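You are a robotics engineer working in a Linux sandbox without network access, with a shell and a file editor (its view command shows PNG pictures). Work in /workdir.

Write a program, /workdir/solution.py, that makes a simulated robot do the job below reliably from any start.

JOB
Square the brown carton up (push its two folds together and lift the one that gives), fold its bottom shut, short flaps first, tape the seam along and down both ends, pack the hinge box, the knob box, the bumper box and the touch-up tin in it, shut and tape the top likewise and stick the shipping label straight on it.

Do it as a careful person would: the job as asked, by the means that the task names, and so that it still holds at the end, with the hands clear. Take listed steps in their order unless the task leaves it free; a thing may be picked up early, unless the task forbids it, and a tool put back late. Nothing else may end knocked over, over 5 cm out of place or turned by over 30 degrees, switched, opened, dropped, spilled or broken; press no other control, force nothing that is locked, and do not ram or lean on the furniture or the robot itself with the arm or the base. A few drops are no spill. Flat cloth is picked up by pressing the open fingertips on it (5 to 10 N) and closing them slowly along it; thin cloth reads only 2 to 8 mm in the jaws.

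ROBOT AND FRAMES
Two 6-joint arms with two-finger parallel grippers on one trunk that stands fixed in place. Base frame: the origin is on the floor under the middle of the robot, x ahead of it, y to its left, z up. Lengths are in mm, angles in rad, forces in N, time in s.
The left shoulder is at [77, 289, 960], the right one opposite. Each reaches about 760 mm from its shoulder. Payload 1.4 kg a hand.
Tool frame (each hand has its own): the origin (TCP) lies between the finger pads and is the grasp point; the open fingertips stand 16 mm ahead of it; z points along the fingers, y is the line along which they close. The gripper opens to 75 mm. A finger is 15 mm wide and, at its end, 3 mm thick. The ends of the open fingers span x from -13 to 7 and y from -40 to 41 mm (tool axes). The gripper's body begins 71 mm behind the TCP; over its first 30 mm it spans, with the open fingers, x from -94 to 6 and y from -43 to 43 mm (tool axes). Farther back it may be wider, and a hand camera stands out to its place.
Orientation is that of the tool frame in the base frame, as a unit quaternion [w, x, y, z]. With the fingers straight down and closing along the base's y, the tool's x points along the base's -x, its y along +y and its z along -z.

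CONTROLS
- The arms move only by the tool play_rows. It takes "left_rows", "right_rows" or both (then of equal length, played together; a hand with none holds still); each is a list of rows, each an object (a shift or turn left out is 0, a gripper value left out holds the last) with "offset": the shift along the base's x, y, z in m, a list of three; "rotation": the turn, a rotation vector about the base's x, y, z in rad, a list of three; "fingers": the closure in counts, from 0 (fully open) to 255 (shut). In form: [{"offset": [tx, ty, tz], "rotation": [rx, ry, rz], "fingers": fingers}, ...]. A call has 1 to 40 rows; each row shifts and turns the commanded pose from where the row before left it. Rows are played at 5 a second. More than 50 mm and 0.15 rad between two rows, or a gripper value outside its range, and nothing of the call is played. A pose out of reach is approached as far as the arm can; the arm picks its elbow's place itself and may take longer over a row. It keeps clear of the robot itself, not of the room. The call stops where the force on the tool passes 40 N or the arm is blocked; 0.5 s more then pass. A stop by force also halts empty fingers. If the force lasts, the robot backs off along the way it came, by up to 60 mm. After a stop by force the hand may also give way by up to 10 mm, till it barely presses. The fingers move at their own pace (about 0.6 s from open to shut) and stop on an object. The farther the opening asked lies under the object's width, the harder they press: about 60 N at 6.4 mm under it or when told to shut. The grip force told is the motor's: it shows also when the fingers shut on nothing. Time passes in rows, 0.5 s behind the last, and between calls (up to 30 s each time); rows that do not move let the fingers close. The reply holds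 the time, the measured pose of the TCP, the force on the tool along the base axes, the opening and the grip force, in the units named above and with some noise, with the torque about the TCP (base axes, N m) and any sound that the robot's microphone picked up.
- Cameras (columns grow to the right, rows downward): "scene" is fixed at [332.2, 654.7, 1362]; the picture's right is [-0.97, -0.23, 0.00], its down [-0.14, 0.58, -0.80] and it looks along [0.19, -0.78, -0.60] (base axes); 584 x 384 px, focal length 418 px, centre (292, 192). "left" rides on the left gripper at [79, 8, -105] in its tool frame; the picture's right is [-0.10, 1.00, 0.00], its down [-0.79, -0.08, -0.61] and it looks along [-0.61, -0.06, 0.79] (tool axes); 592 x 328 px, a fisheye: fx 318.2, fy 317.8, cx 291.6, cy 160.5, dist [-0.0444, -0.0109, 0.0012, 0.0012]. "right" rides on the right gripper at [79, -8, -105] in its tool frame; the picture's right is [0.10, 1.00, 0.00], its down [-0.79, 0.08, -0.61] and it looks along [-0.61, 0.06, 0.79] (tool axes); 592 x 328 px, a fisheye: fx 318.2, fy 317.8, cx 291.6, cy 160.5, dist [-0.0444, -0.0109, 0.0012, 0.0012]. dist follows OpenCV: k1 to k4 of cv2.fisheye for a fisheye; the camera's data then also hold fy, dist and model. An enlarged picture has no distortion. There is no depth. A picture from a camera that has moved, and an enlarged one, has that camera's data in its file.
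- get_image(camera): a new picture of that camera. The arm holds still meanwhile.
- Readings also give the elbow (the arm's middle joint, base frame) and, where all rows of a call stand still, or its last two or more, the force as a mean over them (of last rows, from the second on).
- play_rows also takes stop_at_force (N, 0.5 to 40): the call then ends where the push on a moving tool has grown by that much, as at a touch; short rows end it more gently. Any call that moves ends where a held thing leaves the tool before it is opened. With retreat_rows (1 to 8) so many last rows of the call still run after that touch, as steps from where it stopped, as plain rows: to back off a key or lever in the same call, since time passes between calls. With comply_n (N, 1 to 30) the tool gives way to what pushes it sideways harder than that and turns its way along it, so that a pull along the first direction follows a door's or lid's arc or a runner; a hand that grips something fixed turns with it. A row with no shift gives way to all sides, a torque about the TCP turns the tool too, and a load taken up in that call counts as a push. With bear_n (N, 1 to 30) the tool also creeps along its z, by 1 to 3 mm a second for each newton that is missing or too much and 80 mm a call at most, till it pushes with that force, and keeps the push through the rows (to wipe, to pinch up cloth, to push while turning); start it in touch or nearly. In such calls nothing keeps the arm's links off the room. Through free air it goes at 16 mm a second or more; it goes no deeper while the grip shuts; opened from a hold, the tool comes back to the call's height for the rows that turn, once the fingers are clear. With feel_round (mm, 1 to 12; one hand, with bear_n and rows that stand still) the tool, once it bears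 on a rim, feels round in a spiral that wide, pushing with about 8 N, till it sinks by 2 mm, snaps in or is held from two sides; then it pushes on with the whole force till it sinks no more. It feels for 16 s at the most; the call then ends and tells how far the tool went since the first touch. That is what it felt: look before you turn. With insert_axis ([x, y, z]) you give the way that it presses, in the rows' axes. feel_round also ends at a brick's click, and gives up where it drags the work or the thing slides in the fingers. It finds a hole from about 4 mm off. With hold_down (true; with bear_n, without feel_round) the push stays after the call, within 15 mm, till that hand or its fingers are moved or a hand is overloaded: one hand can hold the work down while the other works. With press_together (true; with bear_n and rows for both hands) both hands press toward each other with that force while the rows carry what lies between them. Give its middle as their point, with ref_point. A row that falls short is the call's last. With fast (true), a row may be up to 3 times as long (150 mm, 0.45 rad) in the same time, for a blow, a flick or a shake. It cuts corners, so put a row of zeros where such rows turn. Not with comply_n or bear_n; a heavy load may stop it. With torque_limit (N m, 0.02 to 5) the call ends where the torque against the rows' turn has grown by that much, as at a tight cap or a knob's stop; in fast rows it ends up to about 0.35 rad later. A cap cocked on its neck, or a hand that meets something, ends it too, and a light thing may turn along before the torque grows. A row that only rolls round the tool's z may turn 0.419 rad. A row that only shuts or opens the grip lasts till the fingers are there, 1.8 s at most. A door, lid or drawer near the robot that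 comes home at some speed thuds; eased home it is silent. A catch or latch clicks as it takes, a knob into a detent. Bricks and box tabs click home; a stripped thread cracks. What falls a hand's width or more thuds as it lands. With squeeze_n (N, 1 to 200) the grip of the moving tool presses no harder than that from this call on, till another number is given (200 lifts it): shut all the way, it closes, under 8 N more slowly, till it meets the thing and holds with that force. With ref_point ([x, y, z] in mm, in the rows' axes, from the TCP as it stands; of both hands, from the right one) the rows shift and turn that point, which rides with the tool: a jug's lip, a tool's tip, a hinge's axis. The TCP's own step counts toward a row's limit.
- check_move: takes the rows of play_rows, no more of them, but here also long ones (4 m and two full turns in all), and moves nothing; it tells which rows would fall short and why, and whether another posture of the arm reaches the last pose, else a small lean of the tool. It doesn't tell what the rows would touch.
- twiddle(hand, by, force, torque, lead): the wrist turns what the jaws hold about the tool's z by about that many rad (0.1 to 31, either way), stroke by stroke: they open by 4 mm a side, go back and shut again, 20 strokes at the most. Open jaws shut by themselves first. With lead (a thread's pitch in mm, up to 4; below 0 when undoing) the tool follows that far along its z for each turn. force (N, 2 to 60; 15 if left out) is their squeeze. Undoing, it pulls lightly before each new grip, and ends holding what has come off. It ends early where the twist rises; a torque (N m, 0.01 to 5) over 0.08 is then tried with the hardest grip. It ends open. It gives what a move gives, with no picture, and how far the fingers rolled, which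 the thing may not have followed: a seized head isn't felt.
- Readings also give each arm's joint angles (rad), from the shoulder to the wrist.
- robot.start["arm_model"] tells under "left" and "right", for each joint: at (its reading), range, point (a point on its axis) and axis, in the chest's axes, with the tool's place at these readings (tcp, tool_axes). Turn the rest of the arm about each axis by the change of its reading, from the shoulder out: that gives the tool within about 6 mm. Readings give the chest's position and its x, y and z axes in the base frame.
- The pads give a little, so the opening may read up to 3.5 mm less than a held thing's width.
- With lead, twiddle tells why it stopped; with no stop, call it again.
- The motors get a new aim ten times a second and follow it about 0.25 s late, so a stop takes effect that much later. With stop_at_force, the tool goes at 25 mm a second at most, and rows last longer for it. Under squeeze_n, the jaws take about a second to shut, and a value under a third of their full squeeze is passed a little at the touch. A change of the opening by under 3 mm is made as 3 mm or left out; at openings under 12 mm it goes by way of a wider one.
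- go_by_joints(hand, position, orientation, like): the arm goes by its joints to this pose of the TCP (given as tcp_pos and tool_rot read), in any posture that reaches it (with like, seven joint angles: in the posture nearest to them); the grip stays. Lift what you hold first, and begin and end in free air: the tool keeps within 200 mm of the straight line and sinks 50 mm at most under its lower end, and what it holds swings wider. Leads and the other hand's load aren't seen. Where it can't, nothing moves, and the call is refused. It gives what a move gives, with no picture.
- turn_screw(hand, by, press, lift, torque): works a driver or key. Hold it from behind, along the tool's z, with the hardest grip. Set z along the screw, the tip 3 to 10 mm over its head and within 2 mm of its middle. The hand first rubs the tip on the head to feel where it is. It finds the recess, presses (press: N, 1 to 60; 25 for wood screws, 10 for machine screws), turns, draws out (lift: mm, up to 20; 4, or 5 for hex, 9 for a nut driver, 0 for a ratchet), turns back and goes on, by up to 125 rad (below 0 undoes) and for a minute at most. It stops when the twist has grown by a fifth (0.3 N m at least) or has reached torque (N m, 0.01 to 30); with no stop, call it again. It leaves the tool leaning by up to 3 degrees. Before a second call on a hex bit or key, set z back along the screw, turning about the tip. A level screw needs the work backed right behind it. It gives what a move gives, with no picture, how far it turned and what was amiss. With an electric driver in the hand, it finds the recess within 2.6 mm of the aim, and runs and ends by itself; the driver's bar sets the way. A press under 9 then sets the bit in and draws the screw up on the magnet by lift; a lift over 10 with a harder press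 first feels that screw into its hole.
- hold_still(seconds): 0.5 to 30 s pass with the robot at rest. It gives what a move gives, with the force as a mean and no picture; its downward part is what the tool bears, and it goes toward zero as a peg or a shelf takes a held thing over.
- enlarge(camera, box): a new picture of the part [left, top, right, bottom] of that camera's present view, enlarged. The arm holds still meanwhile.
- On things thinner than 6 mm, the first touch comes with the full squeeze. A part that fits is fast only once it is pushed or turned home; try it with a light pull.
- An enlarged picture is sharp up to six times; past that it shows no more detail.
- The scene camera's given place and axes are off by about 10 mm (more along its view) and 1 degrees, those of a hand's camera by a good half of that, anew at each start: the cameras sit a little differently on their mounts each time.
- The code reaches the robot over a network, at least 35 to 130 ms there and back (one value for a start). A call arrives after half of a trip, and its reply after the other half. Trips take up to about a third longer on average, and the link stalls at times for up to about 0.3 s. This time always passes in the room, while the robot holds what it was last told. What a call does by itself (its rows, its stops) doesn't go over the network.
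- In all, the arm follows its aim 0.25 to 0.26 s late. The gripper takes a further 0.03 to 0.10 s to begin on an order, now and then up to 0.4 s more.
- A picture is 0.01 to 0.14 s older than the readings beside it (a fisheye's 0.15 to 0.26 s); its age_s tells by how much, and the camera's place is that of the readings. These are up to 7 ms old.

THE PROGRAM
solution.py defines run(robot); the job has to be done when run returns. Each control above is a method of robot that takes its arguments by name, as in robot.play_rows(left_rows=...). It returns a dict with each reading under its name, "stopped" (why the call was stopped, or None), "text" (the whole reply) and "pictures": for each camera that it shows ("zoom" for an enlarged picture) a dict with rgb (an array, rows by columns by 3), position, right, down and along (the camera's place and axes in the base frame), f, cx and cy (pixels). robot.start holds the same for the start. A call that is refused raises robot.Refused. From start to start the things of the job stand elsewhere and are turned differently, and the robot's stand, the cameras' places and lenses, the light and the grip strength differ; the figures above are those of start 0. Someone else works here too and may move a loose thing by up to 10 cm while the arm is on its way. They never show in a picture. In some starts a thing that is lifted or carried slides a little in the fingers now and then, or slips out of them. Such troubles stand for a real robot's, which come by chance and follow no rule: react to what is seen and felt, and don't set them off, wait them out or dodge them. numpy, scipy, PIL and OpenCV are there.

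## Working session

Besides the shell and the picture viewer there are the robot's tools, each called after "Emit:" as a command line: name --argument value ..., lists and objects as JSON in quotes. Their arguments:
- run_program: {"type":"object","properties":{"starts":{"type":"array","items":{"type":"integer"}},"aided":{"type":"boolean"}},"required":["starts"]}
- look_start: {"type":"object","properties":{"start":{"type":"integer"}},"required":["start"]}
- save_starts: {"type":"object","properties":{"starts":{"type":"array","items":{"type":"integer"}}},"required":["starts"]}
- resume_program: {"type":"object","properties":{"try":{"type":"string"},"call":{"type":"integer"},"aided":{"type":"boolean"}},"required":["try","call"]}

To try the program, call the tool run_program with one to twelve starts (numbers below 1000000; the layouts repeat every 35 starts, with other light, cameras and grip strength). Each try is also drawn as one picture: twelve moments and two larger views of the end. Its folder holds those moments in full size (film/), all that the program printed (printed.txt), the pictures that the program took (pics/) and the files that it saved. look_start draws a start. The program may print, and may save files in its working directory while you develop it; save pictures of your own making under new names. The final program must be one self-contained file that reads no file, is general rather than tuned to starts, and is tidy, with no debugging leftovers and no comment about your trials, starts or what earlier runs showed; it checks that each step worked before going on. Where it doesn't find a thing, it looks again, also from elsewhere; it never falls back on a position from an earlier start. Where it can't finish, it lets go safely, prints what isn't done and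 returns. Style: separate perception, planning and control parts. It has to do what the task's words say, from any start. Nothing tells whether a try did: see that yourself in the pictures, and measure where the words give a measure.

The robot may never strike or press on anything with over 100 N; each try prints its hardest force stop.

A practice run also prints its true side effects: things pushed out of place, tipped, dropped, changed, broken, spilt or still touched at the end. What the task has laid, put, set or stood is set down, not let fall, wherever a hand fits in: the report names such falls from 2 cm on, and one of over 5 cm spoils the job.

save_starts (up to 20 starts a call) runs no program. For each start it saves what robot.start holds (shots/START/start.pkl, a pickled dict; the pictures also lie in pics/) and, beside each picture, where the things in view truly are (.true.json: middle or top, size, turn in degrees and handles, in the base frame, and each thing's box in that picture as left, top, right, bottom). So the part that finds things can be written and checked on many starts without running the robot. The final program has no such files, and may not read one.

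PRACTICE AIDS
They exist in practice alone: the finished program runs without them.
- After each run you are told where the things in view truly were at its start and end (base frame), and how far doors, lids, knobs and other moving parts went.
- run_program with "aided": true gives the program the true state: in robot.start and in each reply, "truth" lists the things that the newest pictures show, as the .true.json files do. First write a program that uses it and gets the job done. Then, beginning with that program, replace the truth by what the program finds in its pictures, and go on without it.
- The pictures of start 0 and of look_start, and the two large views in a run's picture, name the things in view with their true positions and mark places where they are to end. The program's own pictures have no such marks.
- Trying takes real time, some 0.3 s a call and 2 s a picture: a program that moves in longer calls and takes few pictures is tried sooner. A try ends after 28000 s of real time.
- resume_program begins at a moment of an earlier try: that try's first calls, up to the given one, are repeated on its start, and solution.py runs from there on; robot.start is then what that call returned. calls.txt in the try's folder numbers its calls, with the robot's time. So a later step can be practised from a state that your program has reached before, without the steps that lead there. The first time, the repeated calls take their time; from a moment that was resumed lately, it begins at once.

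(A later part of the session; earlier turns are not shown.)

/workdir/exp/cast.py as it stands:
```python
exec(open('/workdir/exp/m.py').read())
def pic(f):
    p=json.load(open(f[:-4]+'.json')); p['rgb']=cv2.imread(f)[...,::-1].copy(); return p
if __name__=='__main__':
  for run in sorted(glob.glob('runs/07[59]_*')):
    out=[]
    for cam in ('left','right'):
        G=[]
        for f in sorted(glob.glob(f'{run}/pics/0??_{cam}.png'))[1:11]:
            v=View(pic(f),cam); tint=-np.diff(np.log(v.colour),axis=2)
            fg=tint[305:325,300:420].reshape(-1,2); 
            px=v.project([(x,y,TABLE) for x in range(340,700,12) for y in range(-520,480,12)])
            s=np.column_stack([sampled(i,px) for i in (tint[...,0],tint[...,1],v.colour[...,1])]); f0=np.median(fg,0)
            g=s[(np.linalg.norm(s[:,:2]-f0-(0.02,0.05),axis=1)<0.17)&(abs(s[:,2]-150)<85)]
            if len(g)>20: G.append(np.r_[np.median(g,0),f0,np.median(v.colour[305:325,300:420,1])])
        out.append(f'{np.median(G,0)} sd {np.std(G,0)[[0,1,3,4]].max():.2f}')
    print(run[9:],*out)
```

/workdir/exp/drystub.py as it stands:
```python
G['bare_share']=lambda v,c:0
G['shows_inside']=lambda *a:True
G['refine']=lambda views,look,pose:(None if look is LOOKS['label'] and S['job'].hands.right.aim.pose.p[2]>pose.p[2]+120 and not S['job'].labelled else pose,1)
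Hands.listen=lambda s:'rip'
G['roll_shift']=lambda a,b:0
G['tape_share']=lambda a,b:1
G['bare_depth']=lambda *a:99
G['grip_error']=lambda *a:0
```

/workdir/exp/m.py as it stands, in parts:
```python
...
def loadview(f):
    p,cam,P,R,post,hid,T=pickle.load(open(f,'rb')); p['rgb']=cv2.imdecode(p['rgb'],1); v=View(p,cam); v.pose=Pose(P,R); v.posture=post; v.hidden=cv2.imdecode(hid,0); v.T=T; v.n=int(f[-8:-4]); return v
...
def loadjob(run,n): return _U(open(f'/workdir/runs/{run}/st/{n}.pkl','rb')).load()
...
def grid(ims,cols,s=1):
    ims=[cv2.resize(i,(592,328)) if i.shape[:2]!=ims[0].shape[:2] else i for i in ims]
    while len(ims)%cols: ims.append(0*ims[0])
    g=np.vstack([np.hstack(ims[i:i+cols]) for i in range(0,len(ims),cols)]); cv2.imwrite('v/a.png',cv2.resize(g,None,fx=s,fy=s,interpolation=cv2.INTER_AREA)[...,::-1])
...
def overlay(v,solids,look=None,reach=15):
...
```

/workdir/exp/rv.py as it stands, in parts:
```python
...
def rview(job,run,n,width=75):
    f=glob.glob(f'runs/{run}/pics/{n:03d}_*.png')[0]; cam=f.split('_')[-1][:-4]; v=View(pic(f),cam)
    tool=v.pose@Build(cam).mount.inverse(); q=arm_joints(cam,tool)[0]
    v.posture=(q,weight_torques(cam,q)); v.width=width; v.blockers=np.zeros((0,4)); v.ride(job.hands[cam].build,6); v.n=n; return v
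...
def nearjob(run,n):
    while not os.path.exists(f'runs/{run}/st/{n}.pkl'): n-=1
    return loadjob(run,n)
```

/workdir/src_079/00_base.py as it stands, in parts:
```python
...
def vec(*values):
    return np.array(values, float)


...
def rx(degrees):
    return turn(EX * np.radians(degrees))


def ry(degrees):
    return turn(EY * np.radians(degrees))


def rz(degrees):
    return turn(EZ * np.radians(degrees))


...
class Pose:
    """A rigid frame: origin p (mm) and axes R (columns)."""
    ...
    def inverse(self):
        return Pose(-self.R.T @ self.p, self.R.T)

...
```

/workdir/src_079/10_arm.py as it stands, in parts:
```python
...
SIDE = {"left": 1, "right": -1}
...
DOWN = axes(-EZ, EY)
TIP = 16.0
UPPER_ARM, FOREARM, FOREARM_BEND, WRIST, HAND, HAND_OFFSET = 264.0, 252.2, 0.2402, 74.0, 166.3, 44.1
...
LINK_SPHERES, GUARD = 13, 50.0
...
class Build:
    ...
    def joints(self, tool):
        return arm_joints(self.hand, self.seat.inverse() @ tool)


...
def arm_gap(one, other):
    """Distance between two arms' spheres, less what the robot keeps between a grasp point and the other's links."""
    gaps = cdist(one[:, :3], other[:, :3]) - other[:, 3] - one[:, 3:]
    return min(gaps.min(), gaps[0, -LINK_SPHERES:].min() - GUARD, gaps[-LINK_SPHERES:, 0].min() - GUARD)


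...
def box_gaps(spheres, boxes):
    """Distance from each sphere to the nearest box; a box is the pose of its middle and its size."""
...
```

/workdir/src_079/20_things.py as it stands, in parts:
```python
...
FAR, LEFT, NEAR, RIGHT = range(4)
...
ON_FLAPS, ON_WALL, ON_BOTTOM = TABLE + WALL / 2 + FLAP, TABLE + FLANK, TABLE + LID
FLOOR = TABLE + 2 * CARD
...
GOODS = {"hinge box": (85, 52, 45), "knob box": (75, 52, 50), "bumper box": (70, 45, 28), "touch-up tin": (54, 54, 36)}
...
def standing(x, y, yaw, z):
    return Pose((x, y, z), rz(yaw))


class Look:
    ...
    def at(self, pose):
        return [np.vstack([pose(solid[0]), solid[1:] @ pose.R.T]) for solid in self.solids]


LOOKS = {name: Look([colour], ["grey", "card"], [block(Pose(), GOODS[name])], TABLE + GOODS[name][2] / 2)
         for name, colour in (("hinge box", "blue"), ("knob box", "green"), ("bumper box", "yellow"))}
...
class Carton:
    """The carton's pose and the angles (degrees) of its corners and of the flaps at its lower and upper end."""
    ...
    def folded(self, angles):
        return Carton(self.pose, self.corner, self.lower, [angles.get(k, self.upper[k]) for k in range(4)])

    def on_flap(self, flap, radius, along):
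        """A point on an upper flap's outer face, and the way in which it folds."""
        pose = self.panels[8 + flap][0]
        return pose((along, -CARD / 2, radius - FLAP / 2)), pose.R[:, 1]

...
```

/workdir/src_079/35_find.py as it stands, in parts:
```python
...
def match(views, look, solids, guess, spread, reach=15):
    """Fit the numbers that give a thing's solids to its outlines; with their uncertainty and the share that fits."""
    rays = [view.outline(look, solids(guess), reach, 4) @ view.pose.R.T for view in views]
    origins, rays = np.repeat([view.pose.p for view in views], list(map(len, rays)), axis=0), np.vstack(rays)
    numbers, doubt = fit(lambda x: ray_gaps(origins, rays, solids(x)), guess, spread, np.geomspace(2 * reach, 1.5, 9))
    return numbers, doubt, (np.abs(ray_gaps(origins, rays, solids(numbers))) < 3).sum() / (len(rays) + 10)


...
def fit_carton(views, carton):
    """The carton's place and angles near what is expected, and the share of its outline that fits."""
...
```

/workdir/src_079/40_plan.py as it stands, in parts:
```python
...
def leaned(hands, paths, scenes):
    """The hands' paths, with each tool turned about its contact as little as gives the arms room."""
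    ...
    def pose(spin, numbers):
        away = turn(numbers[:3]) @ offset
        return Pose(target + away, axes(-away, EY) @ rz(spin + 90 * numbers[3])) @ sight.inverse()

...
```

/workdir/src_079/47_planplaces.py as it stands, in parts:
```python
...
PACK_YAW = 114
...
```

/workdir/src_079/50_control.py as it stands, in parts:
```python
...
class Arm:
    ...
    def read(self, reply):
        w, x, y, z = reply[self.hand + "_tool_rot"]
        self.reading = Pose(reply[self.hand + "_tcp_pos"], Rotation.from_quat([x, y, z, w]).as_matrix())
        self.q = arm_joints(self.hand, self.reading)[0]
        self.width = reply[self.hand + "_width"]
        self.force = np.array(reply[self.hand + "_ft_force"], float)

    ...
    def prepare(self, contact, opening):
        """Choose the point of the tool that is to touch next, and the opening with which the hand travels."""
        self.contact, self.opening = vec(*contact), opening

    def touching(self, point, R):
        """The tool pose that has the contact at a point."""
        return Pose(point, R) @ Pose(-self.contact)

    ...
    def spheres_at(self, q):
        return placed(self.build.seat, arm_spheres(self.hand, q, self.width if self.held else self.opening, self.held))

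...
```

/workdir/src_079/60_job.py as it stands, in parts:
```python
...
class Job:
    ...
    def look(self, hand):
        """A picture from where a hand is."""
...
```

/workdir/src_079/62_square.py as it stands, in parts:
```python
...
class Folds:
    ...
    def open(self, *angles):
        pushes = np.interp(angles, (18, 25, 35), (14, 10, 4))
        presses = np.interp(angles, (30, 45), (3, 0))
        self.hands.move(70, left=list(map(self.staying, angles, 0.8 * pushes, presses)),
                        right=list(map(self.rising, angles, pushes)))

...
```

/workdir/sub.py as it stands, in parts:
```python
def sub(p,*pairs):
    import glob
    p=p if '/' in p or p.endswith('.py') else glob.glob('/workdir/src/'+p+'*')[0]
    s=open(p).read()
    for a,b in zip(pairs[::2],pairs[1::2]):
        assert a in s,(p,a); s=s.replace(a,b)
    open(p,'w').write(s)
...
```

```bash
cd /workdir; cat > exp/f9.py <<'E'
exec(open('exp/m.py').read())
log=lambda *a:None
def trial(run,n,table,along=33,radius=54):
    job,T=loadjob(run,n); hands,carton=job.hands,job.carton
    leans={}
    for hand, side in SIDE.items():
        job.hands[hand].prepare((-1, 0, TIP), 0)
        leans[hand] = {angle: rz(-90) @ rx(-side * tilt) @ ry(pitch) for angle, tilt, pitch in table}
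    arc = [(angle, radius, 0) for angle in (-20, 0, 20, 45, 70, 95, 120, 140, 157)]
    flaps={"left": LEFT, "right": RIGHT}; stages=dict.fromkeys(SIDE, arc)
    cartons = [carton.folded({flap: max(stages[hand][index][0], carton.upper[flap]) for hand, flap in flaps.items()}) for index in range(len(stages["left"]))]
    paths={h:[] for h in flaps}
    for hand, flap in flaps.items():
        lean = Slerp(list(leans[hand]), Rotation.from_matrix(list(leans[hand].values())))
        for angle, radius, press in stages[hand]:
            point, way = carton.folded({flap: angle}).on_flap(flap, radius, SIDE[hand] * along)
            R = lean(np.clip(angle, min(leans[hand]), max(leans[hand]))).as_matrix()
            paths[hand].append(hands[hand].touching(point, carton.pose.R @ R @ DOWN))
    for P in (paths,job.leaned(paths,cartons)):
        g=[];w=[];b=[]
        for i in range(len(arc)):
            s=[hands[h].spheres_at(hands[h].build.joints(P[h][i])[0]) for h in SIDE]
            G=cdist(s[0][:,:3],s[1][:,:3])-s[0][:,3:]-s[1][:,3]
            g.append(round(arm_gap(*s))); w.append(tuple(int(x)-len(s[0]) for x in np.unravel_index(G.argmin(),G.shape)))
            sp=s[0]; d=np.linalg.norm(sp[:,:3]-P['left'][i](hands.left.contact),axis=1)
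            b.append(round(box_gaps(sp[d>22],cartons[i].panels).min(),1))
        print(table,along,g,w[-3:],np.array(b)[-4:])
for t in [((0,55,-15),(90,20,0),(135,2,8)),((0,55,-15),(90,22,0),(120,14,4),(140,8,8),(157,2,8))]:
    trial('074_start99',294,t)
E
python3 exp/f9.py; sed -n 95,142p src/10_arm.py; sed -n 140,270p src/35_find.py
```

```text
((0, 55, -15), (90, 20, 0), (135, 2, 8)) 33 [281, 244, 206, 164, 136, 109, 62, 47, 77] [(-17, -17), (-17, -17), (-17, -17)] [13.2  9.4  0.4 -4.6]
((0, 55, -15), (90, 20, 0), (135, 2, 8)) 33 [281, 244, 206, 164, 136, 98, 39, 20, 46] [(-17, -17), (-17, -17), (-17, -17)] [13.7 10.4  5.4 -0.6]
((0, 55, -15), (90, 22, 0), (120, 14, 4), (140, 8, 8), (157, 2, 8)) 33 [281, 244, 206, 165, 136, 119, 103, 88, 77] [(-17, -17), (-17, -17), (-17, -17)] [12.6  7.7 -0.5 -4.6]
((0, 55, -15), (90, 22, 0), (120, 14, 4), (140, 8, 8), (157, 2, 8)) 33 [281, 244, 206, 164, 136, 103, 71, 51, 35] [(-17, -17), (-17, -17), (-17, -17)] [13.5  9.3  4.9 -0.7]

class Build:
    """How one arm differs from its design: its joints' zeros, its seat and its camera's mount."""

    USUAL = np.r_[0, 0.011, -0.005, np.zeros(7), -0.02, np.zeros(7)]
    SPREAD = np.r_[[0.015] * 3, [0.035] * 3, 7, 4, 4, 0.006, 0.008, 0.003, [5] * 3, [0.012] * 3]

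    def __init__(self, hand, errors=USUAL):
        self.hand, self.errors = hand, errors
        foot = vec(60, 300 * SIDE[hand], 960)
        self.seat = Pose(foot + errors[6:9], turn(errors[9:12])) @ Pose(-foot)
        self.mount = camera_mount(hand) @ Pose(errors[12:15], turn(errors[15:18]))

    def twist(self, torques):
        """How far the joints stand from their readings while they bear these torques."""
        return self.errors[:6] + GEAR_GIVE * torques + GEAR_PLAY * np.tanh(torques / 0.03)

    def tool(self, q, torques):
        return self.seat @ arm_chain(self.hand, q + self.twist(torques))[0]

    def joints(self, tool):
        return arm_joints(self.hand, self.seat.inverse() @ tool)


def spheres_along(start, end, radius, count):
    ends, shares = np.empty((2, 4)), np.arange(count)[:, None] / (count - 1)
    ends[:, :3], ends[:, 3] = (start, end), radius
    return ends[0] + shares * (ends[1] - ends[0])


def placed(pose, spheres):
    return np.column_stack([pose(spheres[:, :3]), spheres[:, 3]])


@functools.lru_cache(None)
def hand_spheres(width):
    """The gripper's bulk in the tool frame, as rows of x, y, z and radius; the first is the grasp point."""
    parts = [[(0, 0, 0, 0), (90, 0, -118, 21)], spheres_along((-44, 0, -112), (-44, 0, -170), 33, 3),
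             spheres_along((0, 0, -125), (70, 0, -122), 8, 5)]
    for side in (-1, 1):
        y = side * width / 2
        parts += [spheres_along((-1, y, 9), (-9, y + side * 6, -62), (7, 15), 5),
                  spheres_along((-14, y, -10), (-68, y + side * 6, -66), (8, 15), 5),
                  spheres_along((-10, side * 28, -86), (-78, side * 28, -86), 18, 4),
                  [(-44 + side * 34, 0, -86, 18)]]
    return np.vstack(parts)


            for shift in carton_shifts(views, carton)]
    numbers, doubt, share = max(fits, key=lambda found: found[2])
    log("   FC", numbers, doubt, [round(f[2], 2) for f in fits], shaped(numbers).corner, shaped(numbers).upper)
    found = shaped(numbers)
    lying, hollow = abs(found.pose.R[2, 2]) < 0.5, evenness(views, found) < 0.4
    odd = found.corner > 80 and (hollow if lying else not hollow and found.upper.max() < 25)
    sealed = found.upper.min() > 75 and tape_share(views, found) > 0.7
    return found, share * (doubt[:2].max() < 3) - 0.25 * odd + 0.15 * sealed


def tape_share(views, carton):
    """What share of the carton's upper seam is seen to be covered with tape, on both its sides."""
    points = carton.pose(np.array(list(itertools.product(np.linspace(-110, 110, 23), (-6, 6), [LID]))))
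    taped, seen = (np.any([sampled(view.mask(*colours), view.project(points)) > 0.5 for view in views], axis=0)
                   for colours in (["tape"], ["tape", "card"]))
    return taped.sum() / max(seen.sum(), 30)


def bare_depth(view, carton, end):
    """How far (mm) below the top bare card first shows in the middle of one end wall; the wall's height if nowhere."""
    drops = np.arange(12, 46, 2)
    points = [(end * END, across, LID - drop) for drop in drops for across in range(-60, 61, 10)]
    colour = np.where(view.mask("card", "tape"), view.depth, np.nan)
    colour = sampled(colour, view.project(carton.pose(np.array(points)))).reshape(len(drops), -1)
    card = np.percentile(np.nan_to_num(colour, nan=0.4), 30)
    return drops[colour[:, 5:8].mean(1) < min(card, 0.45) + 0.1].min(initial=WALL)


def evenness(views, carton):
    """How evenly lit the top of the carton's place is: near 1 for a wall, far less for an opening."""
    middle, size = carton.hull
    top = standing(*middle.p[:2], middle.yaw, middle.p[2] + np.abs(middle.R[2]) @ size / 2)
    points = top(list(itertools.product(range(-100, 101, 10), range(-65, 66, 10), [0])))
    lights = [sampled(np.where(view.hidden, np.nan, view.light), view.project(points)) for view in views]
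    return min([np.divide(*np.nanpercentile(light, (10, 90)))
                for light in lights if np.isfinite(light).sum() > 30] + [1])


def roll_rim(view):
    """Pixels along the rim of the held tape gun's roll, in a picture of the holding hand."""
    columns = np.arange(70, 220)
    rows = ndimage.maximum_filter1d(view.coloured("gaudy")[:170, columns], 15, axis=0).argmin(0) - 7
    return np.column_stack([columns, rows])


def roll_shift(before, after):
    """By how many pixels the held gun's roll has shifted between two pictures of the holding hand."""
    return np.percentile(np.abs(roll_rim(after) - roll_rim(before))[:, 1], 35)


def grip_error(view, camera):
    """How far off the held gun's roll is, for the camera's intended pose in the gun's frame."""
    rays = view.rays(roll_rim(view)[30:]) @ camera.R.T
    rim = camera.p + rays * (ROLL[2] + 23.5 - camera.p[2]) / rays[:, 2:]
    return np.median(np.linalg.norm((rim - ROLL)[:, :2], axis=1)) - 51.5


def bare_share(view, carton):
    """In what share of the carton's expected picture the bare table shows."""
    rows, columns = (index[::23] for index in np.nonzero(view.mask("table", "card", "tape")))
    inside = ray_gaps(view.pose.p, view.rays(np.column_stack([columns, rows])) @ view.pose.R.T, carton.solids) < -6
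    return view.mask("table")[rows, columns][inside].sum() / (inside.sum() + 100)


def shows_inside(view, look, carton):
    """Whether a thing's colours show within the open carton's walls."""
    rays = view.rays(np.argwhere(view.mask(*look.colours))[:, ::-1]) @ view.pose.R.T
    log("  IN", look.colours, (ray_gaps(view.pose.p, rays, [block(carton.pose, (LENGTH, WIDTH, WALL))]) < 0).sum())
    return (ray_gaps(view.pose.p, rays, [block(carton.pose, (LENGTH, WIDTH, WALL))]) < 0).sum() > 120


def guess_flat_carton(views):
    """Rough x, y and yaw of the flat carton's lower long wall, or None."""
    look = Look(["card"], ["plain"], [block(Pose(), (LENGTH + WIDTH, WALL + 2 * FLAP, CARD))])
    (*middle, yaw), score = best_place(table_map(views, look, TABLE + 10), look, range(-180, 0, 5))
    if score < 0.3:
        return None
    darkness = []
    for turned in (yaw, yaw + 180):
        sheet = Pose((*middle, TABLE + 12), rz(turned))
        lines = [sheet([(along, y, 0) for along in range(-62, -8)]) for y in (-115, -95, -75, 75, 95, 115)]
        dips = []
        for view, line in itertools.product(views, lines):
            pixels = view.project(line)
            if (sampled(view.depth, pixels) > 0.2).all():
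                light = sampled(view.colour[..., 1], pixels)
                dips.append((np.minimum(light[:-12], light[12:]) / light[6:-6]).max())
        darkness.append(np.mean(dips + [1]))
    yaw += 180 * int(np.argmax(darkness))
    return vec(*(middle - WIDTH / 2 * vec(cosd(yaw), sind(yaw))), yaw)


def finger_corners(views):
    """Pixels of the two open fingers' corners, from pictures of one hand with changing ground."""
    light = np.percentile([view.colour.max(2) for view in views], 80, axis=0)
    probe = copy.copy(views[0])
    probe.pose = camera_mount(probe.camera)
    corners = []
    for column, row in probe.project(FINGER_CORNERS).astype(int):
        window = light[row - 50:row + 60, column - 45:column + 45]
        dark = window < (np.percentile(window, 3) + np.median(window[:40])) / 2
        labels = cv2.connectedComponents(dark.astype(np.uint8))[1]
        rows, columns = np.nonzero(labels == np.bincount(labels[dark]).argmax())
        corners.append((columns[rows < rows.min() + 4].mean() + column - 45, np.sort(rows)[:5].mean() + row - 50.5))
    return np.array(corners)


def calibrate(views, place):
    """The arms' errors and the flat carton's place with which all hand pictures agree best, and the misfit."""
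    solids = lying_carton(*place).solids
    rays = [view.outline(LOOKS["carton"], solids, 30, 7) for view in views]
    tips = {}
    for hand in SIDE:
        own = [view for view in views if view.camera == hand]
        tips[hand] = own[0].rays(finger_corners(own))

    def residuals(x):
        builds = {hand: Build(hand, errors) for hand, errors in zip(SIDE, x[3:].reshape(2, -1))}
        cameras = [builds[view.camera].tool(*view.posture) @ builds[view.camera].mount for view in views]
        gaps = ray_gaps(np.repeat([camera.p for camera in cameras], list(map(len, rays)), axis=0),
                        np.vstack([ray @ camera.R.T for ray, camera in zip(rays, cameras)]),
                        lying_carton(*x[:3]).solids)
        misses = [cross(tips[hand], builds[hand].mount.inverse()(FINGER_CORNERS)) for hand in SIDE]
        return np.r_[gaps, np.tile(np.ravel(misses) / 2, 80)]

    x, _ = fit(residuals, np.r_[place, Build.USUAL, Build.USUAL], np.r_[30, 30, 8, Build.SPREAD, Build.SPREAD],
               (40, 30, 20, 12, 8, 5, 3, 2, 2, 2))
    misfit = np.percentile(np.abs(residuals(x)[:sum(map(len, rays))]), 70)
    return x[:3], dict(zip(SIDE, x[3:].reshape(2, -1))), misfit
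```

```bash
cd /workdir; grep -n "GUARD\b" src/10_arm.py | head -3; cat sub.py; diff -rq src src_079; cat dryall
```

```text
17:LINK_SPHERES, GUARD = 13, 50.0
18:HAND_GUARD = np.array([(97, 0, -118, 70), (-44, 0, -66, 133), (-58, 0, -159, 99), (-30, 0, 6, 104)])
157:    return min(gaps.min(), gaps[0, -LINK_SPHERES:].min() - GUARD, gaps[-LINK_SPHERES:, 0].min() - GUARD)
def sub(p,*pairs):
    import glob
    p=p if '/' in p or p.endswith('.py') else glob.glob('/workdir/src/'+p+'*')[0]
    s=open(p).read()
    for a,b in zip(pairs[::2],pairs[1::2]):
        assert a in s,(p,a); s=s.replace(a,b)
    open(p,'w').write(s)
def cut(p,a,b,new):
    import glob
    p=p if '/' in p or p.endswith('.py') else glob.glob('/workdir/src/'+p+'*')[0]
    s=open(p).read(); i=s.index(a); j=s.index(b,i+1) if b else len(s)
    open(p,'w').write(s[:i]+new+s[j:])
Files src/30_see.py and src_079/30_see.py differ
#!/bin/bash
cd /workdir; { cat src/[0-8]*.py; echo "RESUME=None"; cat exp/dev.py exp/all.py; } > /tmp/sol_dry.py
echo ${@:-$(seq 0 34)} | SOL=/tmp/sol_dry.py xargs -n1 -P${P:-2} nice sh -c './dry.py $0 2>&1 | tail -3 | grep -E "done|Failure|Error" | tr "\n" " " | sed "s/$/\n/"' > /tmp/dryall.txt
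```

```bash
cd /workdir; PYTHONPATH=. python3 - <<'E'
from sub import *
sub('10','LINK_SPHERES, GUARD = 13, 50.0','LINKS, WRIST, GUARD = slice(-13, None), slice(-18, -13), 50.0',
'''    """Distance between two arms' spheres, less what the robot keeps between a grasp point and the other's links."""
    gaps = cdist(one[:, :3], other[:, :3]) - other[:, 3] - one[:, 3:]
    return min(gaps.min(), gaps[0, -LINK_SPHERES:].min() - GUARD, gaps[-LINK_SPHERES:, 0].min() - GUARD)
''','''    """Distance between two arms' spheres, less what the robot keeps free round its grasp points and wrists."""
    gaps = cdist(one[:, :3], other[:, :3]) - other[:, 3] - one[:, 3:]
    return min(gaps.min(), gaps[0, LINKS].min() - GUARD, gaps[LINKS, 0].min() - GUARD,
               gaps[WRIST, WRIST].min() - GUARD / 2)
''')
sub('65','((0, 55, -15), (90, 20, 0), (135, 2, 8))','((0, 55, -15), (90, 22, 0), (140, 8, 8), (157, 2, 8))')
E
grep -n "LINK_SPHERES\|\bLINKS\b\|\bWRIST\b" src/*.py exp/*.py dry.py | head; sed -i 's/^for t in .*/for t in [((0,55,-15),(90,22,0),(140,8,8),(157,2,8))]*3:/' exp/f9.py; timeout 200 python3 exp/f9.py
```

```text
src/10_arm.py:9:UPPER_ARM, FOREARM, FOREARM_BEND, WRIST, HAND, HAND_OFFSET = 264.0, 252.2, 0.2402, 74.0, 166.3, 44.1
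src/10_arm.py:17:LINKS, WRIST, GUARD = slice(-13, None), slice(-18, -13), 50.0
src/10_arm.py:46:    knuckle = wrist + WRIST * along(pitch)
src/10_arm.py:61:    reach, height = knuckle @ out - WRIST * np.sin(pitch) - 20, knuckle[2] - WRIST * np.cos(pitch)
src/10_arm.py:157:    return min(gaps.min(), gaps[0, LINKS].min() - GUARD, gaps[LINKS, 0].min() - GUARD,
src/10_arm.py:158:               gaps[WRIST, WRIST].min() - GUARD / 2)Traceback (most recent call last):
  File "/workdir/exp/f9.py", line 29, in <module>
    trial('074_start99',294,t)
    ~~~~~^^^^^^^^^^^^^^^^^^^^^
  File "/workdir/exp/f9.py", line 19, in trial
    for P in (paths,job.leaned(paths,cartons)):
                    ~~~~~~~~~~^^^^^^^^^^^^^^^
  File "<string>", line 43, in leaned
  File "<string>", line 66, in leaned
  File "<string>", line 52, in tuned
  File "<string>", line 23, in climb
  File "<string>", line 49, in score
  File "<string>", line 42, in eases
  File "<string>", line 116, in joints
  File "<string>", line 61, in arm_joints
TypeError: unsupported operand type(s) for *: 'slice' and 'float'
```

```bash
cd /workdir; PYTHONPATH=. python3 - <<'E'
from sub import *
sub('10','LINKS, WRIST, GUARD =','LINK_SPHERES, WRIST_SPHERES, GUARD =','gaps[0, LINKS]','gaps[0, LINK_SPHERES]','gaps[LINKS, 0]','gaps[LINK_SPHERES, 0]','gaps[WRIST, WRIST]','gaps[WRIST_SPHERES, WRIST_SPHERES]')
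E
timeout 200 python3 exp/f9.py; grep -n "pack_good" runs/074_start*/log.txt | grep "==" | cut -c1-110 | head -20; ls runs | tail -60 | tr '\n' ' '
```

```text
((0, 55, -15), (90, 22, 0), (140, 8, 8), (157, 2, 8)) 33 [281, 244, 206, 165, 136, 110, 76, 63, 52] [(-17, -17), (-17, -17), (-17, -17)] [12.6  7.8 -0.5 -4.6]
((0, 55, -15), (90, 22, 0), (140, 8, 8), (157, 2, 8)) 33 [281, 244, 206, 164, 136, 91, 53, 36, 22] [(-17, -17), (-17, -17), (-17, -17)] [13.2  8.8  4.1 -0.5]
((0, 55, -15), (90, 22, 0), (140, 8, 8), (157, 2, 8)) 33 [281, 244, 206, 165, 136, 110, 76, 63, 52] [(-17, -17), (-17, -17), (-17, -17)] [12.6  7.8 -0.5 -4.6]
((0, 55, -15), (90, 22, 0), (140, 8, 8), (157, 2, 8)) 33 [281, 244, 206, 164, 136, 84, 45, 28, 13] [(-17, -17), (-17, -17), (-17, -17)] [13.5  9.3  4.7 -0.7]
((0, 55, -15), (90, 22, 0), (140, 8, 8), (157, 2, 8)) 33 [281, 244, 206, 165, 136, 110, 76, 63, 52] [(-17, -17), (-17, -17), (-17, -17)] [12.6  7.8 -0.5 -4.6]
((0, 55, -15), (90, 22, 0), (140, 8, 8), (157, 2, 8)) 33 [281, 245, 206, 164, 136, 94, 55, 38, 24] [(-17, -17), (-17, -17), (-17, -17)] [13.1  8.7  4.  -0.6]
runs/074_start101/log.txt:587:== 14 pack_good ['knob box', -27, 747.4, -59] at call 554 t1083.1 cpu 87 real 31
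runs/074_start101/log.txt:617:== 15 pack_good ['bumper box', 22, 745.4, 66] at call 589 t1145.1 cpu 88 real 33
runs/074_start101/log.txt:643:== 16 pack_good ['hinge box', 3, 747.4] at call 618 t1196.3 cpu 89 real 3467
runs/074_start101/log.txt:669:== 17 pack_good ['touch-up tin', 4, 792.4] at call 647 t1246.2 cpu 89 real 3608
runs/074_start70/log.txt:568:== 14 pack_good ['knob box', -27, 747.4, -59] at call 532 t1025.0 cpu 94 real 301
runs/074_start70/log.txt:609:== 15 pack_good ['bumper box', 22, 745.4, 66] at call 578 t1101.1 cpu 95 real 322
runs/074_start70/log.txt:637:== 16 pack_good ['hinge box', 3, 747.4] at call 610 t1156.6 cpu 96 real 3359
runs/074_start70/log.txt:697:== 17 pack_good ['touch-up tin', 4, 792.4] at call 687 t1293.3 cpu 99 real 3727
runs/074_start71/log.txt:553:== 14 pack_good ['knob box', -27, 747.4, -59] at call 514 t984.4 cpu 99 real 3175
runs/074_start71/log.txt:578:== 15 pack_good ['bumper box', 22, 745.4, 66] at call 542 t1032.2 cpu 100 real 33
runs/074_start71/log.txt:604:== 16 pack_good ['hinge box', 3, 747.4] at call 571 t1073.7 cpu 100 real 3430
runs/074_start71/log.txt:674:== 17 pack_good ['touch-up tin', 4, 792.4] at call 658 t1214.1 cpu 104 real 3869
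runs/074_start72/log.txt:576:== 14 pack_good ['knob box', -27, 747.4, -59] at call 539 t1052.2 cpu 104 real 33
runs/074_start72/log.txt:603:== 15 pack_good ['bumper box', 22, 745.4, 66] at call 570 t1103.0 cpu 105 real 35
runs/074_start72/log.txt:629:== 16 pack_good ['hinge box', 3, 747.4] at call 599 t1147.0 cpu 106 real 3672
runs/074_start72/log.txt:656:== 17 pack_good ['touch-up tin', 4, 792.4] at call 629 t1190.4 cpu 106 real 3819
runs/074_start85/log.txt:542:== 14 pack_good ['knob box', -27, 747.4, -59] at call 496 t990.0 cpu 90 real 3198
runs/074_start85/log.txt:577:== 15 pack_good ['bumper box', 22, 745.4, 66] at call 535 t1055.5 cpu 91 real 340
runs/074_start85/log.txt:605:== 16 pack_good ['hinge box', 3, 747.4] at call 568 t1111.4 cpu 91 real 3606
runs/074_start85/log.txt:626:== 17 pack_good ['touch-up tin', 4, 792.4] at call 593 t1156.1 cpu 92 real 3772
068_start8 069_start5 070_start38 070_start39 070_start49 070_start52 070_start55 070_start57 070_start61 070_start63 070_start64 070_start67 071_start55 072_start55 073_start55 074_start101 074_start70 074_start71 074_start72 074_start85 074_start88 074_start91 074_start94 074_start95 074_start96 074_start98 074_start99 075_start111 075_start112 075_start114 075_start116 075_start118 075_start121 075_start124 075_start128 075_start132 075_start135 075_start138 075_start139 076_start118 076_start8 077_start72 077_start98 078_start72 078_start98 079_start143 079_start144 079_start145 079_start148 079_start150 079_start152 079_start154 079_start157 079_start160 079_start162 079_start168 079_start172 081_start145 081_start148 081_start154 
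```

```bash
cd /workdir; cat src/30_see.py | sed -n 1,125p; cat > exp/p9.py <<'E'
exec(open('exp/m.py').read())
log=lambda *a:None
import re,os
cases=[]
for f in sorted(glob.glob('runs/07[04]_start*/log.txt')):
    run=f.split('/')[1]
    for m in re.finditer(r"== \d+ pack_good \['([^']+)', (-?\d+), ([\d.]+)(?:, (-?\d+))?\] at call (\d+)",open(f).read()):
        cases.append((run,m[1],int(m[4] or m[2]),float(m[3]),int(m[5])))
if __name__=='__main__':
    ims=[]
    for run,name,across,sup,n in cases[-12:]:
        job,T=loadjob(run,n); v=loadview(f'runs/{run}/st/v{n:04d}.pkl')
        pose=job.carton.pose@Pose((0,across,sup+GOODS[name][2]/2-job.carton.pose.p[2]))
        ims.append(overlay(v,LOOKS[name].at(pose),LOOKS[name]))
    grid(ims,4,0.8)
E
python3 exp/p9.py
```

```text
# ----------------------------------------------------------------------------
# Perception: pictures, colours and outlines
# ----------------------------------------------------------------------------

# A tint is log(red / green) and log(green / blue), taken against the table's grey, and so is the light.
# A colour is a sector of tints and a range of light: hue and its spread (degrees), then the ranges of depth and light.
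COLOURS = {"card": (55, 14, 0.19, 0.62, 0, 9), "tape": (58, 14, 0.58, 9, 0, 9), "red": (10, 20, 0.45, 9, 0, 9),
           "blue": (-125, 25, 0.17, 9, 0, 9), "green": (132, 22, 0.14, 9, 0, 9), "yellow": (78, 10, 0.28, 9, 0, 9),
           "gaudy": (0, 181, 0.35, 9, 0, 9), "plain": (0, 181, 0, 0.13, 0.62, 9), "grey": (0, 181, 0, 0.13, 0.3, 9),
           "table": (0, 181, 0, 0.13, 0.62, 1.25), "white": (0, 181, 0, 0.13, 1.3, 9),
           "dark": (0, 181, 0, 0.4, 0, 0.62)}


class View:
    """One picture of a hand's camera, with its lens and its place."""

    def __init__(self, picture, camera):
        self.camera, self.rgb = camera, picture["rgb"]
        self.pose = Pose(picture["position"], Rotation.from_matrix(
            np.column_stack([picture["right"], picture["down"], picture["along"]])).as_matrix())
        self.focal = vec(picture["f"], picture.get("fy", picture["f"]))
        self.centre = vec(picture["cx"], picture["cy"])
        self.angles = np.linspace(0, 1.3, 400)
        self.radii = self.angles * np.polyval([*picture["dist"][::-1], 1], self.angles ** 2)
        self.colour = cv2.GaussianBlur(self.rgb.astype(np.float32), (0, 0), 0.7) + 4
        tint, green = -np.diff(np.log(self.colour), axis=2), self.colour[..., 1]
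        grey = self.table_grey(tint, green)
        self.depth, self.hue = cv2.cartToPolar(tint[..., 0] - grey[0], tint[..., 1] - grey[1], angleInDegrees=True)
        self.light = green / grey[2]
        self.hidden = np.zeros(self.depth.shape, np.uint8)
        self.posture = self.width = self.blockers = None

    def table_grey(self, tint, green):
        """The table's tint and brightness; the gripper's grey body, at the picture's foot, shows the colour cast."""
        middle = int(self.centre[0]) + 60 * SIDE[self.camera]
        cast = np.median(tint[-16:-2, middle - 45:middle + 45], axis=(0, 1))
        pixels = self.project([(x, y, TABLE) for x in range(340, 700, 12) for y in range(-520, 480, 12)])
        sample = np.column_stack([sampled(image, pixels) for image in (tint[..., 0], tint[..., 1], green)])
        grey = sample[(np.linalg.norm(sample[:, :2] - cast, axis=1) < 0.16) & (np.abs(sample[:, 2] - 150) < 75)]
        return np.median(grey, axis=0) if len(grey) > 20 else vec(*cast - 0.01, 125)

    def project(self, points):
        local = self.pose.inverse()(np.atleast_2d(points))
        off = np.hypot(local[:, 0], local[:, 1]) + 1e-9
        radius = np.interp(np.arctan2(off, local[:, 2]), self.angles, self.radii)
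        return self.centre + self.focal * local[:, :2] * (radius / off)[:, None]

    def rays(self, pixels):
        """Unit directions of pixels, in the camera's axes."""
        plane = (np.atleast_2d(pixels) - self.centre) / self.focal
        radius = np.hypot(*plane.T) + 1e-9
        angle = np.interp(radius, self.radii, self.angles)
        return np.column_stack([plane * (np.sin(angle) / radius)[:, None], np.cos(angle)])

    def hide(self, spheres):
        """Mark what lies behind spheres as not seen."""
        local = self.pose.inverse()(spheres[:, :3])
        for pixel, point, radius in zip(self.project(spheres[:, :3]), local, spheres[:, 3]):
            if point[2] > radius:
                size = self.focal[0] * radius / np.linalg.norm(point)
                cv2.circle(self.hidden, tuple(map(int, pixel)), int(size * 1.1), 1, -1)

    def ride(self, build, margin):
        """Put a hand's picture in its place, and mark the hand and some pixels round it as not seen."""
        tool, width = build.tool(*self.posture), self.width
        self.pose = tool @ build.mount
        self.hidden[:] = 0
        self.hide(self.blockers)
        body = list(itertools.product((-94, -20), np.linspace(-60, 60, 7), (-57, -100)))
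        fingers = [[(x, side * (width / 2 + y), z)
                    for z, xs, ys in ((16, (6.5, -9), (0, 3.5)), (-30, (6.5, -55), (0, 10)), (-66, (6.5, -94), (0, 29)))
                    for x in xs for y in ys]
                   for side in (-1, 1)]
        for points in fingers + [body]:
            hull = cv2.convexHull(self.project(tool(points)).astype(np.int32))
            cv2.fillConvexPoly(self.hidden, hull, 1)
            cv2.polylines(self.hidden, [hull], True, 1, 2 * margin)

    def coloured(self, *colours):
        """Where the picture has one of the colours."""
        found = [(np.abs(wrap(self.hue - hue)) < spread) & (self.depth >= pale) & (self.depth < deep)
                 & (self.light > dark) & (self.light < light)
                 for hue, spread, pale, deep, dark, light in map(COLOURS.get, colours)]
        return np.any(found, axis=0)

    def mask(self, *colours):
        """Where one of the colours shows, but for the hands and what they hold."""
        return self.coloured(*colours) & (self.hidden == 0)

    def blots(self, colours):
        """The blots of some colours; but for those of card, they are filled out over any print."""
        if "card" in colours:
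            return cv2.morphologyEx(self.mask(*colours).astype(np.uint8), cv2.MORPH_OPEN, np.ones((3, 3)))
        filled = np.zeros_like(self.hidden)
        for colour in colours:
            mask = cv2.morphologyEx(self.mask(colour).astype(np.uint8), cv2.MORPH_CLOSE, np.ones((3, 3)))
            for contour in cv2.findContours(mask, cv2.RETR_EXTERNAL, cv2.CHAIN_APPROX_NONE)[0]:
                if len(contour) > 20:
                    cv2.fillConvexPoly(filled, cv2.convexHull(contour), 1)
        return filled

    def patch(self, colours, solids, reach):
        """The blots that lie mostly within some mm of the solids."""
        mask = self.blots(colours)
        count, labels = cv2.connectedComponents(mask)
        rows, columns = (index[::7] for index in np.nonzero(mask))
        near = ray_gaps(self.pose.p, self.rays(np.column_stack([columns, rows])) @ self.pose.R.T, solids) < reach
        return (np.bincount(labels[rows, columns], near - 0.5, count) > 0)[labels]

    def outline(self, look, solids, reach, spacing):
        """Rays, in the camera's axes, along the border of a thing where it stands clear against its backdrop."""
        soft = cv2.GaussianBlur(self.patch(look.colours, solids, reach).astype(np.float32), (0, 0), 1.5)
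        contours, _ = cv2.findContours((soft > 0.5).astype(np.uint8), cv2.RETR_LIST, cv2.CHAIN_APPROX_NONE)
        points = np.vstack([c[::spacing, 0] for c in contours if len(c) > 25] + [np.zeros((0, 2))])
        outward = np.column_stack([sampled(soft, points - step) - sampled(soft, points + step) for step in np.eye(2)])
        outward /= np.linalg.norm(outward, axis=1, keepdims=True) + 1e-9
        own, backdrop = self.mask(*look.colours), self.mask(*look.backdrop)
        clear = np.min([sampled(mask, points + k * outward)
                        for mask, k in ((own, -1.5), (backdrop, 3.5), (backdrop, 5))], 0)
        depths = np.array([sampled(self.depth, points + k * outward) for k in range(-2, 5)])
        share = np.clip((depths[:6] - depths[6]) / np.maximum(depths[0] - depths[6], 0.01), 0, 1)
        shift = np.where(depths[0] - depths[6] > 0.14, share.sum(0) - 2.5, 0.5)
        return self.rays((points + shift[:, None] * outward)[clear > 0.5])
```

View /workdir/v/a.png

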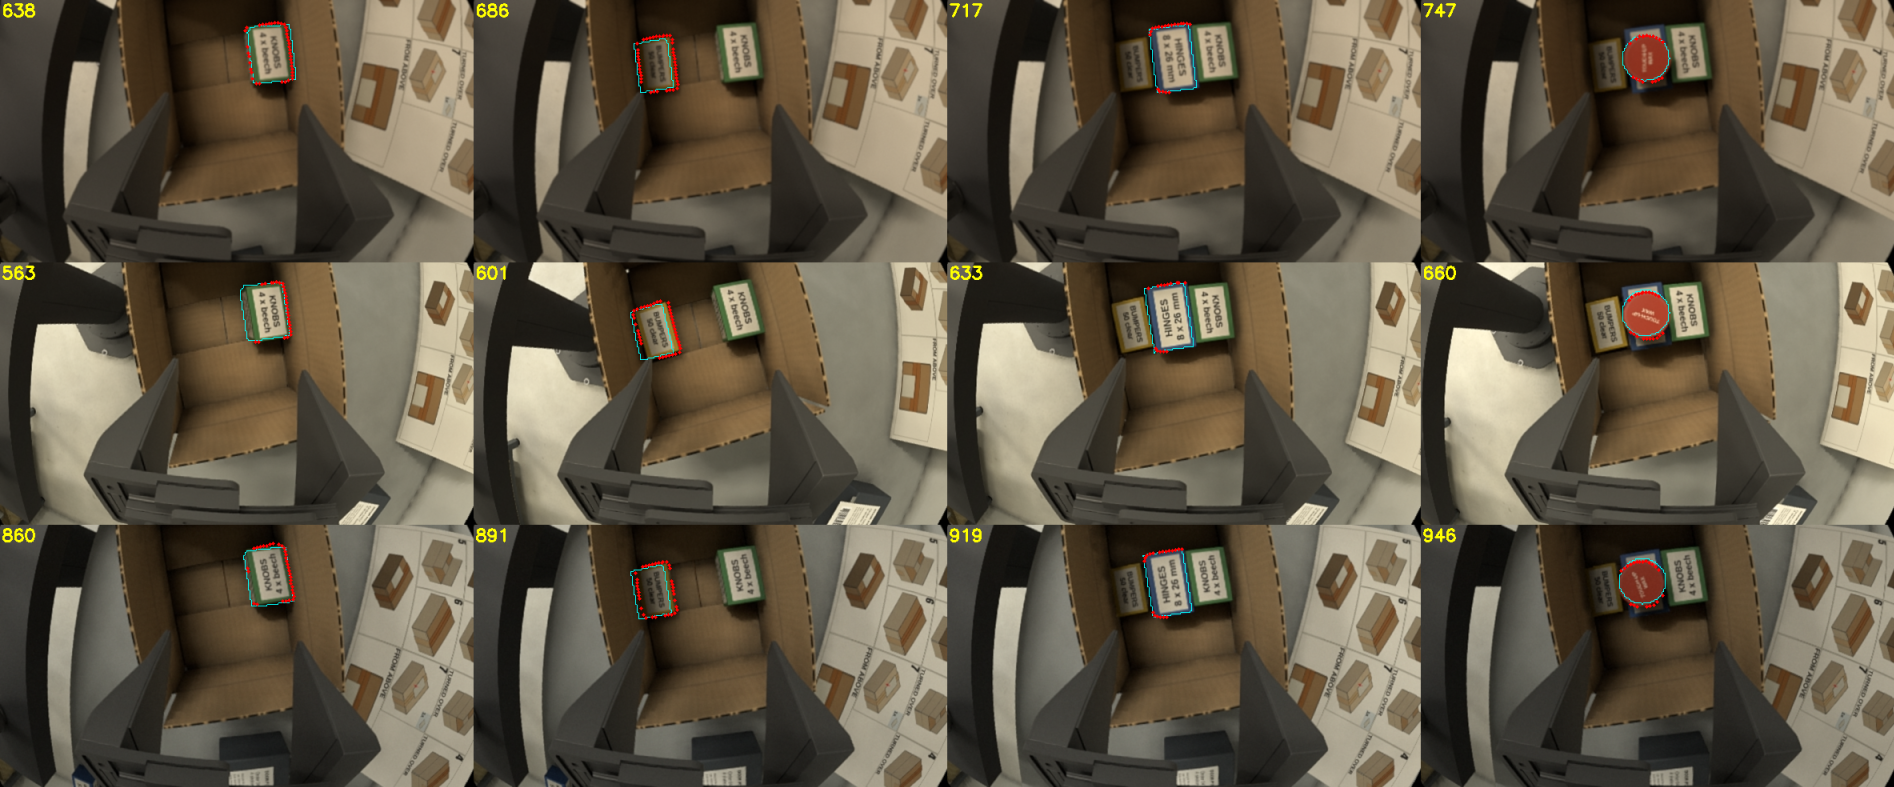

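```bash
cd /workdir; cat > exp/p10.py <<'E'
__name__='x'
exec(open('exp/p9.py').read())
R={}
for run,name,across,sup,n in cases:
    if name=='bumper box': continue
    job,T=loadjob(run,n); v=loadview(f'runs/{run}/st/v{n:04d}.pkl'); look=LOOKS[name]
    z=sup+GOODS[name][2]/2-job.carton.pose.p[2]
    x,d,s=match([v],look,lambda x:look.at(job.carton.pose@standing(*x,z)),vec(0,across,0),(15,8,8))
    c=v.T.get('brown carton'); g=v.T.get(name)
    if not c or not g: continue
    ex=job.carton.pose.R[:,0]; tr=(vec(*g['centre'])-c['centre'])@ex
    R.setdefault(name,[]).append((tr,x[0],d[0],s))
for k,a in R.items():
    a=np.array(a); print(k,len(a)); print(' true',a[:,0].round()); print(' meas',a[:,1].round()); print(' err mean %.1f sd %.1f; true sd %.1f'%((a[:,1]-a[:,0]).mean(),(a[:,1]-a[:,0]).std(),a[:,0].std()),'doubt',a[:,2].max().round(1),'share',a[:,3].min().round(2))
E
timeout 300 python3 exp/p10.py; cat src/63_carry.py | sed -n 45,95p
```

```text
knob box 19
 true [ 3. -4. -2. -7. -0. -3.  3. -1. -4.  1. -1. -1. -2. -6. -5. -3. -5. -0. -0.]
 meas [ 0.  2.  1. -3.  1. -4.  0.  1. -1.  1. -2.  0.  1. -1.  1.  2.  1. -1.  3.]
 err mean 2.1 sd 2.8; true sd 2.8 doubt 1.4 share 0.55
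hinge box 17
 true [ 2. -7. -5. -1. -1.  2. -3. -2. -3.  2. -2. -2. -1.  3. -4. -0. -1.]
 meas [ 1. -0. -3.  5.  0.  2.  1. -2. -2.  3. -0.  1.  5.  4.  1.  0. -0.]
 err mean 2.2 sd 2.2; true sd 2.4 doubt 1.4 share 0.57
touch-up tin 17
 true [  4. -11.   1.  -3.   1.  -0.  -3.  -2.  -1.  -1.  -4.  -8.  -9.  -2.  -6.  -4.  -3.]
 meas [ 2. -6.  1. -0. -2. -3. -2. -2. -2. -2. -3. -5. -5. -1. -2. -4. -4.]
 err mean 0.7 sd 2.3; true sd 3.7 doubt 0.9 share 0.57

    job.hands.left.prepare((4, 0, TIP), 54)
    job.hands.right.prepare((4, 0, TIP), 0)
    best = job.tuned(functools.partial(paths, run_up=25), cartons, 5)
    carry(job, paths(best), cartons(best), EX * np.sign(job.carton.pose.R[1, 0]), 6.5)


def shift_carton(job, place, yaw):
    """Slide the standing carton to a place and a yaw, by its ends or, when it points far ahead, by its sides."""
    start = job.carton.pose
    lag = len(job.packed) * (0.016 * (yaw - start.yaw) + 0.4 * np.sign(yaw - start.yaw))
    end = standing(*place, yaw + lag, start.p[2])
    cartons = [job.carton.moved(start.blend(end, share).shifted(lift * EZ))
               for share, lift in ((0, 0), (0.02, 4), (0.33, 4), (0.67, 4), (0.95, 4), (1, 0))]
    by_ends = min(start.yaw, yaw) > 40

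    def grip(hand, pose):
        side = SIDE[hand]
        if by_ends:
            return pose((side * (END + 2), 0, 25)), rz(0.7 * (pose.yaw - 90)) @ rx(-27 * side) @ ry(-10 - 10 * side)
        return pose((0, side * (FLANK + 2), 25)), pose.R @ rx(-27 * side) @ ry(19 * side - 19)

    paths = {}
    for hand in SIDE:
        job.hands[hand].prepare((3, 0, TIP), 0)
        grips = [grip(hand, carton.pose) for carton in cartons]
        paths[hand] = [job.hands[hand].touching(point, R @ DOWN) for point, R in grips]
    carry(job, job.leaned(paths, cartons), cartons, EX if by_ends else EY, 4 + 0.5 * len(job.packed))


def roll_over(job, grip, tilt, height):
    """Roll the carton over so that its middle comes to a height."""
    if abs(job.carton.pose.p[2] - height) > 15:
        tumble(job, vec(*grip), tilt, height)
    if abs(job.carton.pose.p[2] - height) > 15:
        raise Failure("the carton has not rolled over")


def turn_to(job, place, yaw, slack=1.0):
    """See to it that the standing carton is at one of the places to work at, at a yaw."""
    for _ in range(5):
        pose = job.carton.pose
        log("  AT", pose.p[:2] - job.places[place], round(pose.yaw - yaw, 1))
        if np.linalg.norm(pose.p[:2] - job.places[place]) < 13 * slack and abs(pose.yaw - yaw) < 4 * slack:
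            return
        regrip = (pose.yaw - 42) * (yaw - 42) < 0 and max(pose.yaw, yaw) > 60
        shift_carton(job, job.places[place], 50 if regrip else yaw)
        slack *= 1.15
    raise Failure("the carton does not slide into place")
```

```bash
cd /workdir; cat exp/rv.py; cat runs/079_start145/printed.txt | cut -c1-100 | uniq -c; ls runs/079_start145/pics/*.png | sed 's/.*\///;s/.png//;s/_left/l/;s/_right/r/' | tr '\n' ' '; ls -t exp/*.py | head -8
```

```text
__name__='x'; exec(open('/workdir/exp/cast.py').read())
def rview(job,run,n,width=75):
    f=glob.glob(f'runs/{run}/pics/{n:03d}_*.png')[0]; cam=f.split('_')[-1][:-4]; v=View(pic(f),cam)
    tool=v.pose@Build(cam).mount.inverse(); q=arm_joints(cam,tool)[0]
    v.posture=(q,weight_torques(cam,q)); v.width=width; v.blockers=np.zeros((0,4)); v.ride(job.hands[cam].build,6); v.n=n; return v
import os
def nearjob(run,n):
    while not os.path.exists(f'runs/{run}/st/{n}.pkl'): n-=1
    return loadjob(run,n)
      3 Trouble: an arm was held up on its way.
      1 Trouble: there is no free way for the right arm.
     10 Trouble: a short flap does not stay down.
      1 Not done: folding the top shut, taping the top, putting the tape gun back, sticking the label on.
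000l 000r 000_scene 005l 009l 012l 016l 020l 023l 027l 030l 034l 038l 042l 046r 049r 053r 057r 061r 065r 068r 072r 076r 080r 083r 087r 091l 1004l 1007r 1014l 1028l 106l 111l 113r 119l 122r 127r 163l 166r 171r 198l 201r 205r 228r 231r 242r 246r 268r 272l 274r 302l 305r 309l 311r 323l 326r 331l 333r 343l 346r 350l 352r 364l 367r 372l 374r 382l 386r 390l 392r 401l 405r 410l 418l 421l 424r 433l 478l 481r 485l 489r 494l 496r 505l 508r 513l 515r 525l 528r 532l 534r 545l 548r 552l 554r 565l 568r 573l 575r 586l 589r 593r 629r 632r 661r 664r 696r 699r 725r 728l 732r 736l 738r 749l 752r 759l 762r 766l 768r 779l 782r 789l 792r 796l 798r 809l 812r 819l 822r 826l 828r 836l 840r 847l 850r 854l 856r 864l 867r 875l 878r 882l 884r 892l 895r 902l 906r 910l 912r 920l 923r 930l 933r 938l 940r 948l 951r 958l 961r 965l 967r 976l 979r 986l 989r 993l 995r exp/p10.py
exp/p9.py
exp/f9.py
exp/rv.py
exp/g6.py
exp/cast.py
exp/g5.py
exp/drystub.py
```

```bash
cd /workdir; cat > exp/p11.py <<'E'
exec(open('exp/rv.py').read())
log=lambda *a:None
run='079_start145'; job,T=nearjob('081_start145',200)
c0=Carton(standing(*job.places['pack'],PACK_YAW,ON_BOTTOM),90,(90,90,90,90),(0,0,0,0))
ref=loadjob('074_start99',600)[0].carton; print(ref.lower,ref.upper,ref.pose.yaw,PACK_YAW)
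ca,s=fit_carton([rview(job,run,n) for n in (586,589)],c0); print(ca.pose.p,ca.pose.yaw,ca.upper,s)
cb,s=fit_carton([rview(job,run,n) for n in (728,732)],ca); print(cb.pose.p,cb.pose.yaw,cb.upper,s,ca.pose.inverse()(cb.pose.p))
ims=[]
for n,name,across,sup in ((629,'knob box',-59,FLOOR),(661,'bumper box',62,FLOOR),(696,'hinge box',3,FLOOR),(725,'touch-up tin',4,FLOOR+45),(725,'hinge box',3,FLOOR),(725,'knob box',-59,FLOOR)):
    v=rview(job,run,n); look=LOOKS[name]; z=sup+GOODS[name][2]/2-ca.pose.p[2]
    for c in (ca,cb):
        x,d,s=match([v],look,lambda x:look.at(c.pose@standing(*x,z)),vec(0,across,0),(15,8,8)); print(n,name,x,d,round(s,2))
    ims.append(overlay(v,look.at(ca.pose@standing(0,across,0,z)),look))
grid(ims,3,1)
E
timeout 200 python3 exp/p11.py
```

```text
Traceback (most recent call last):
  File "/workdir/exp/p11.py", line 5, in <module>
    ref=loadjob('074_start99',600)[0].carton; print(ref.lower,ref.upper,ref.pose.yaw,PACK_YAW)
        ~~~~~~~^^^^^^^^^^^^^^^^^^^
  File "<string>", line 18, in loadjob
FileNotFoundError: [Errno 2] No such file or directory: '/workdir/runs/074_start99/st/600.pkl'
```

View /workdir/v/a.png

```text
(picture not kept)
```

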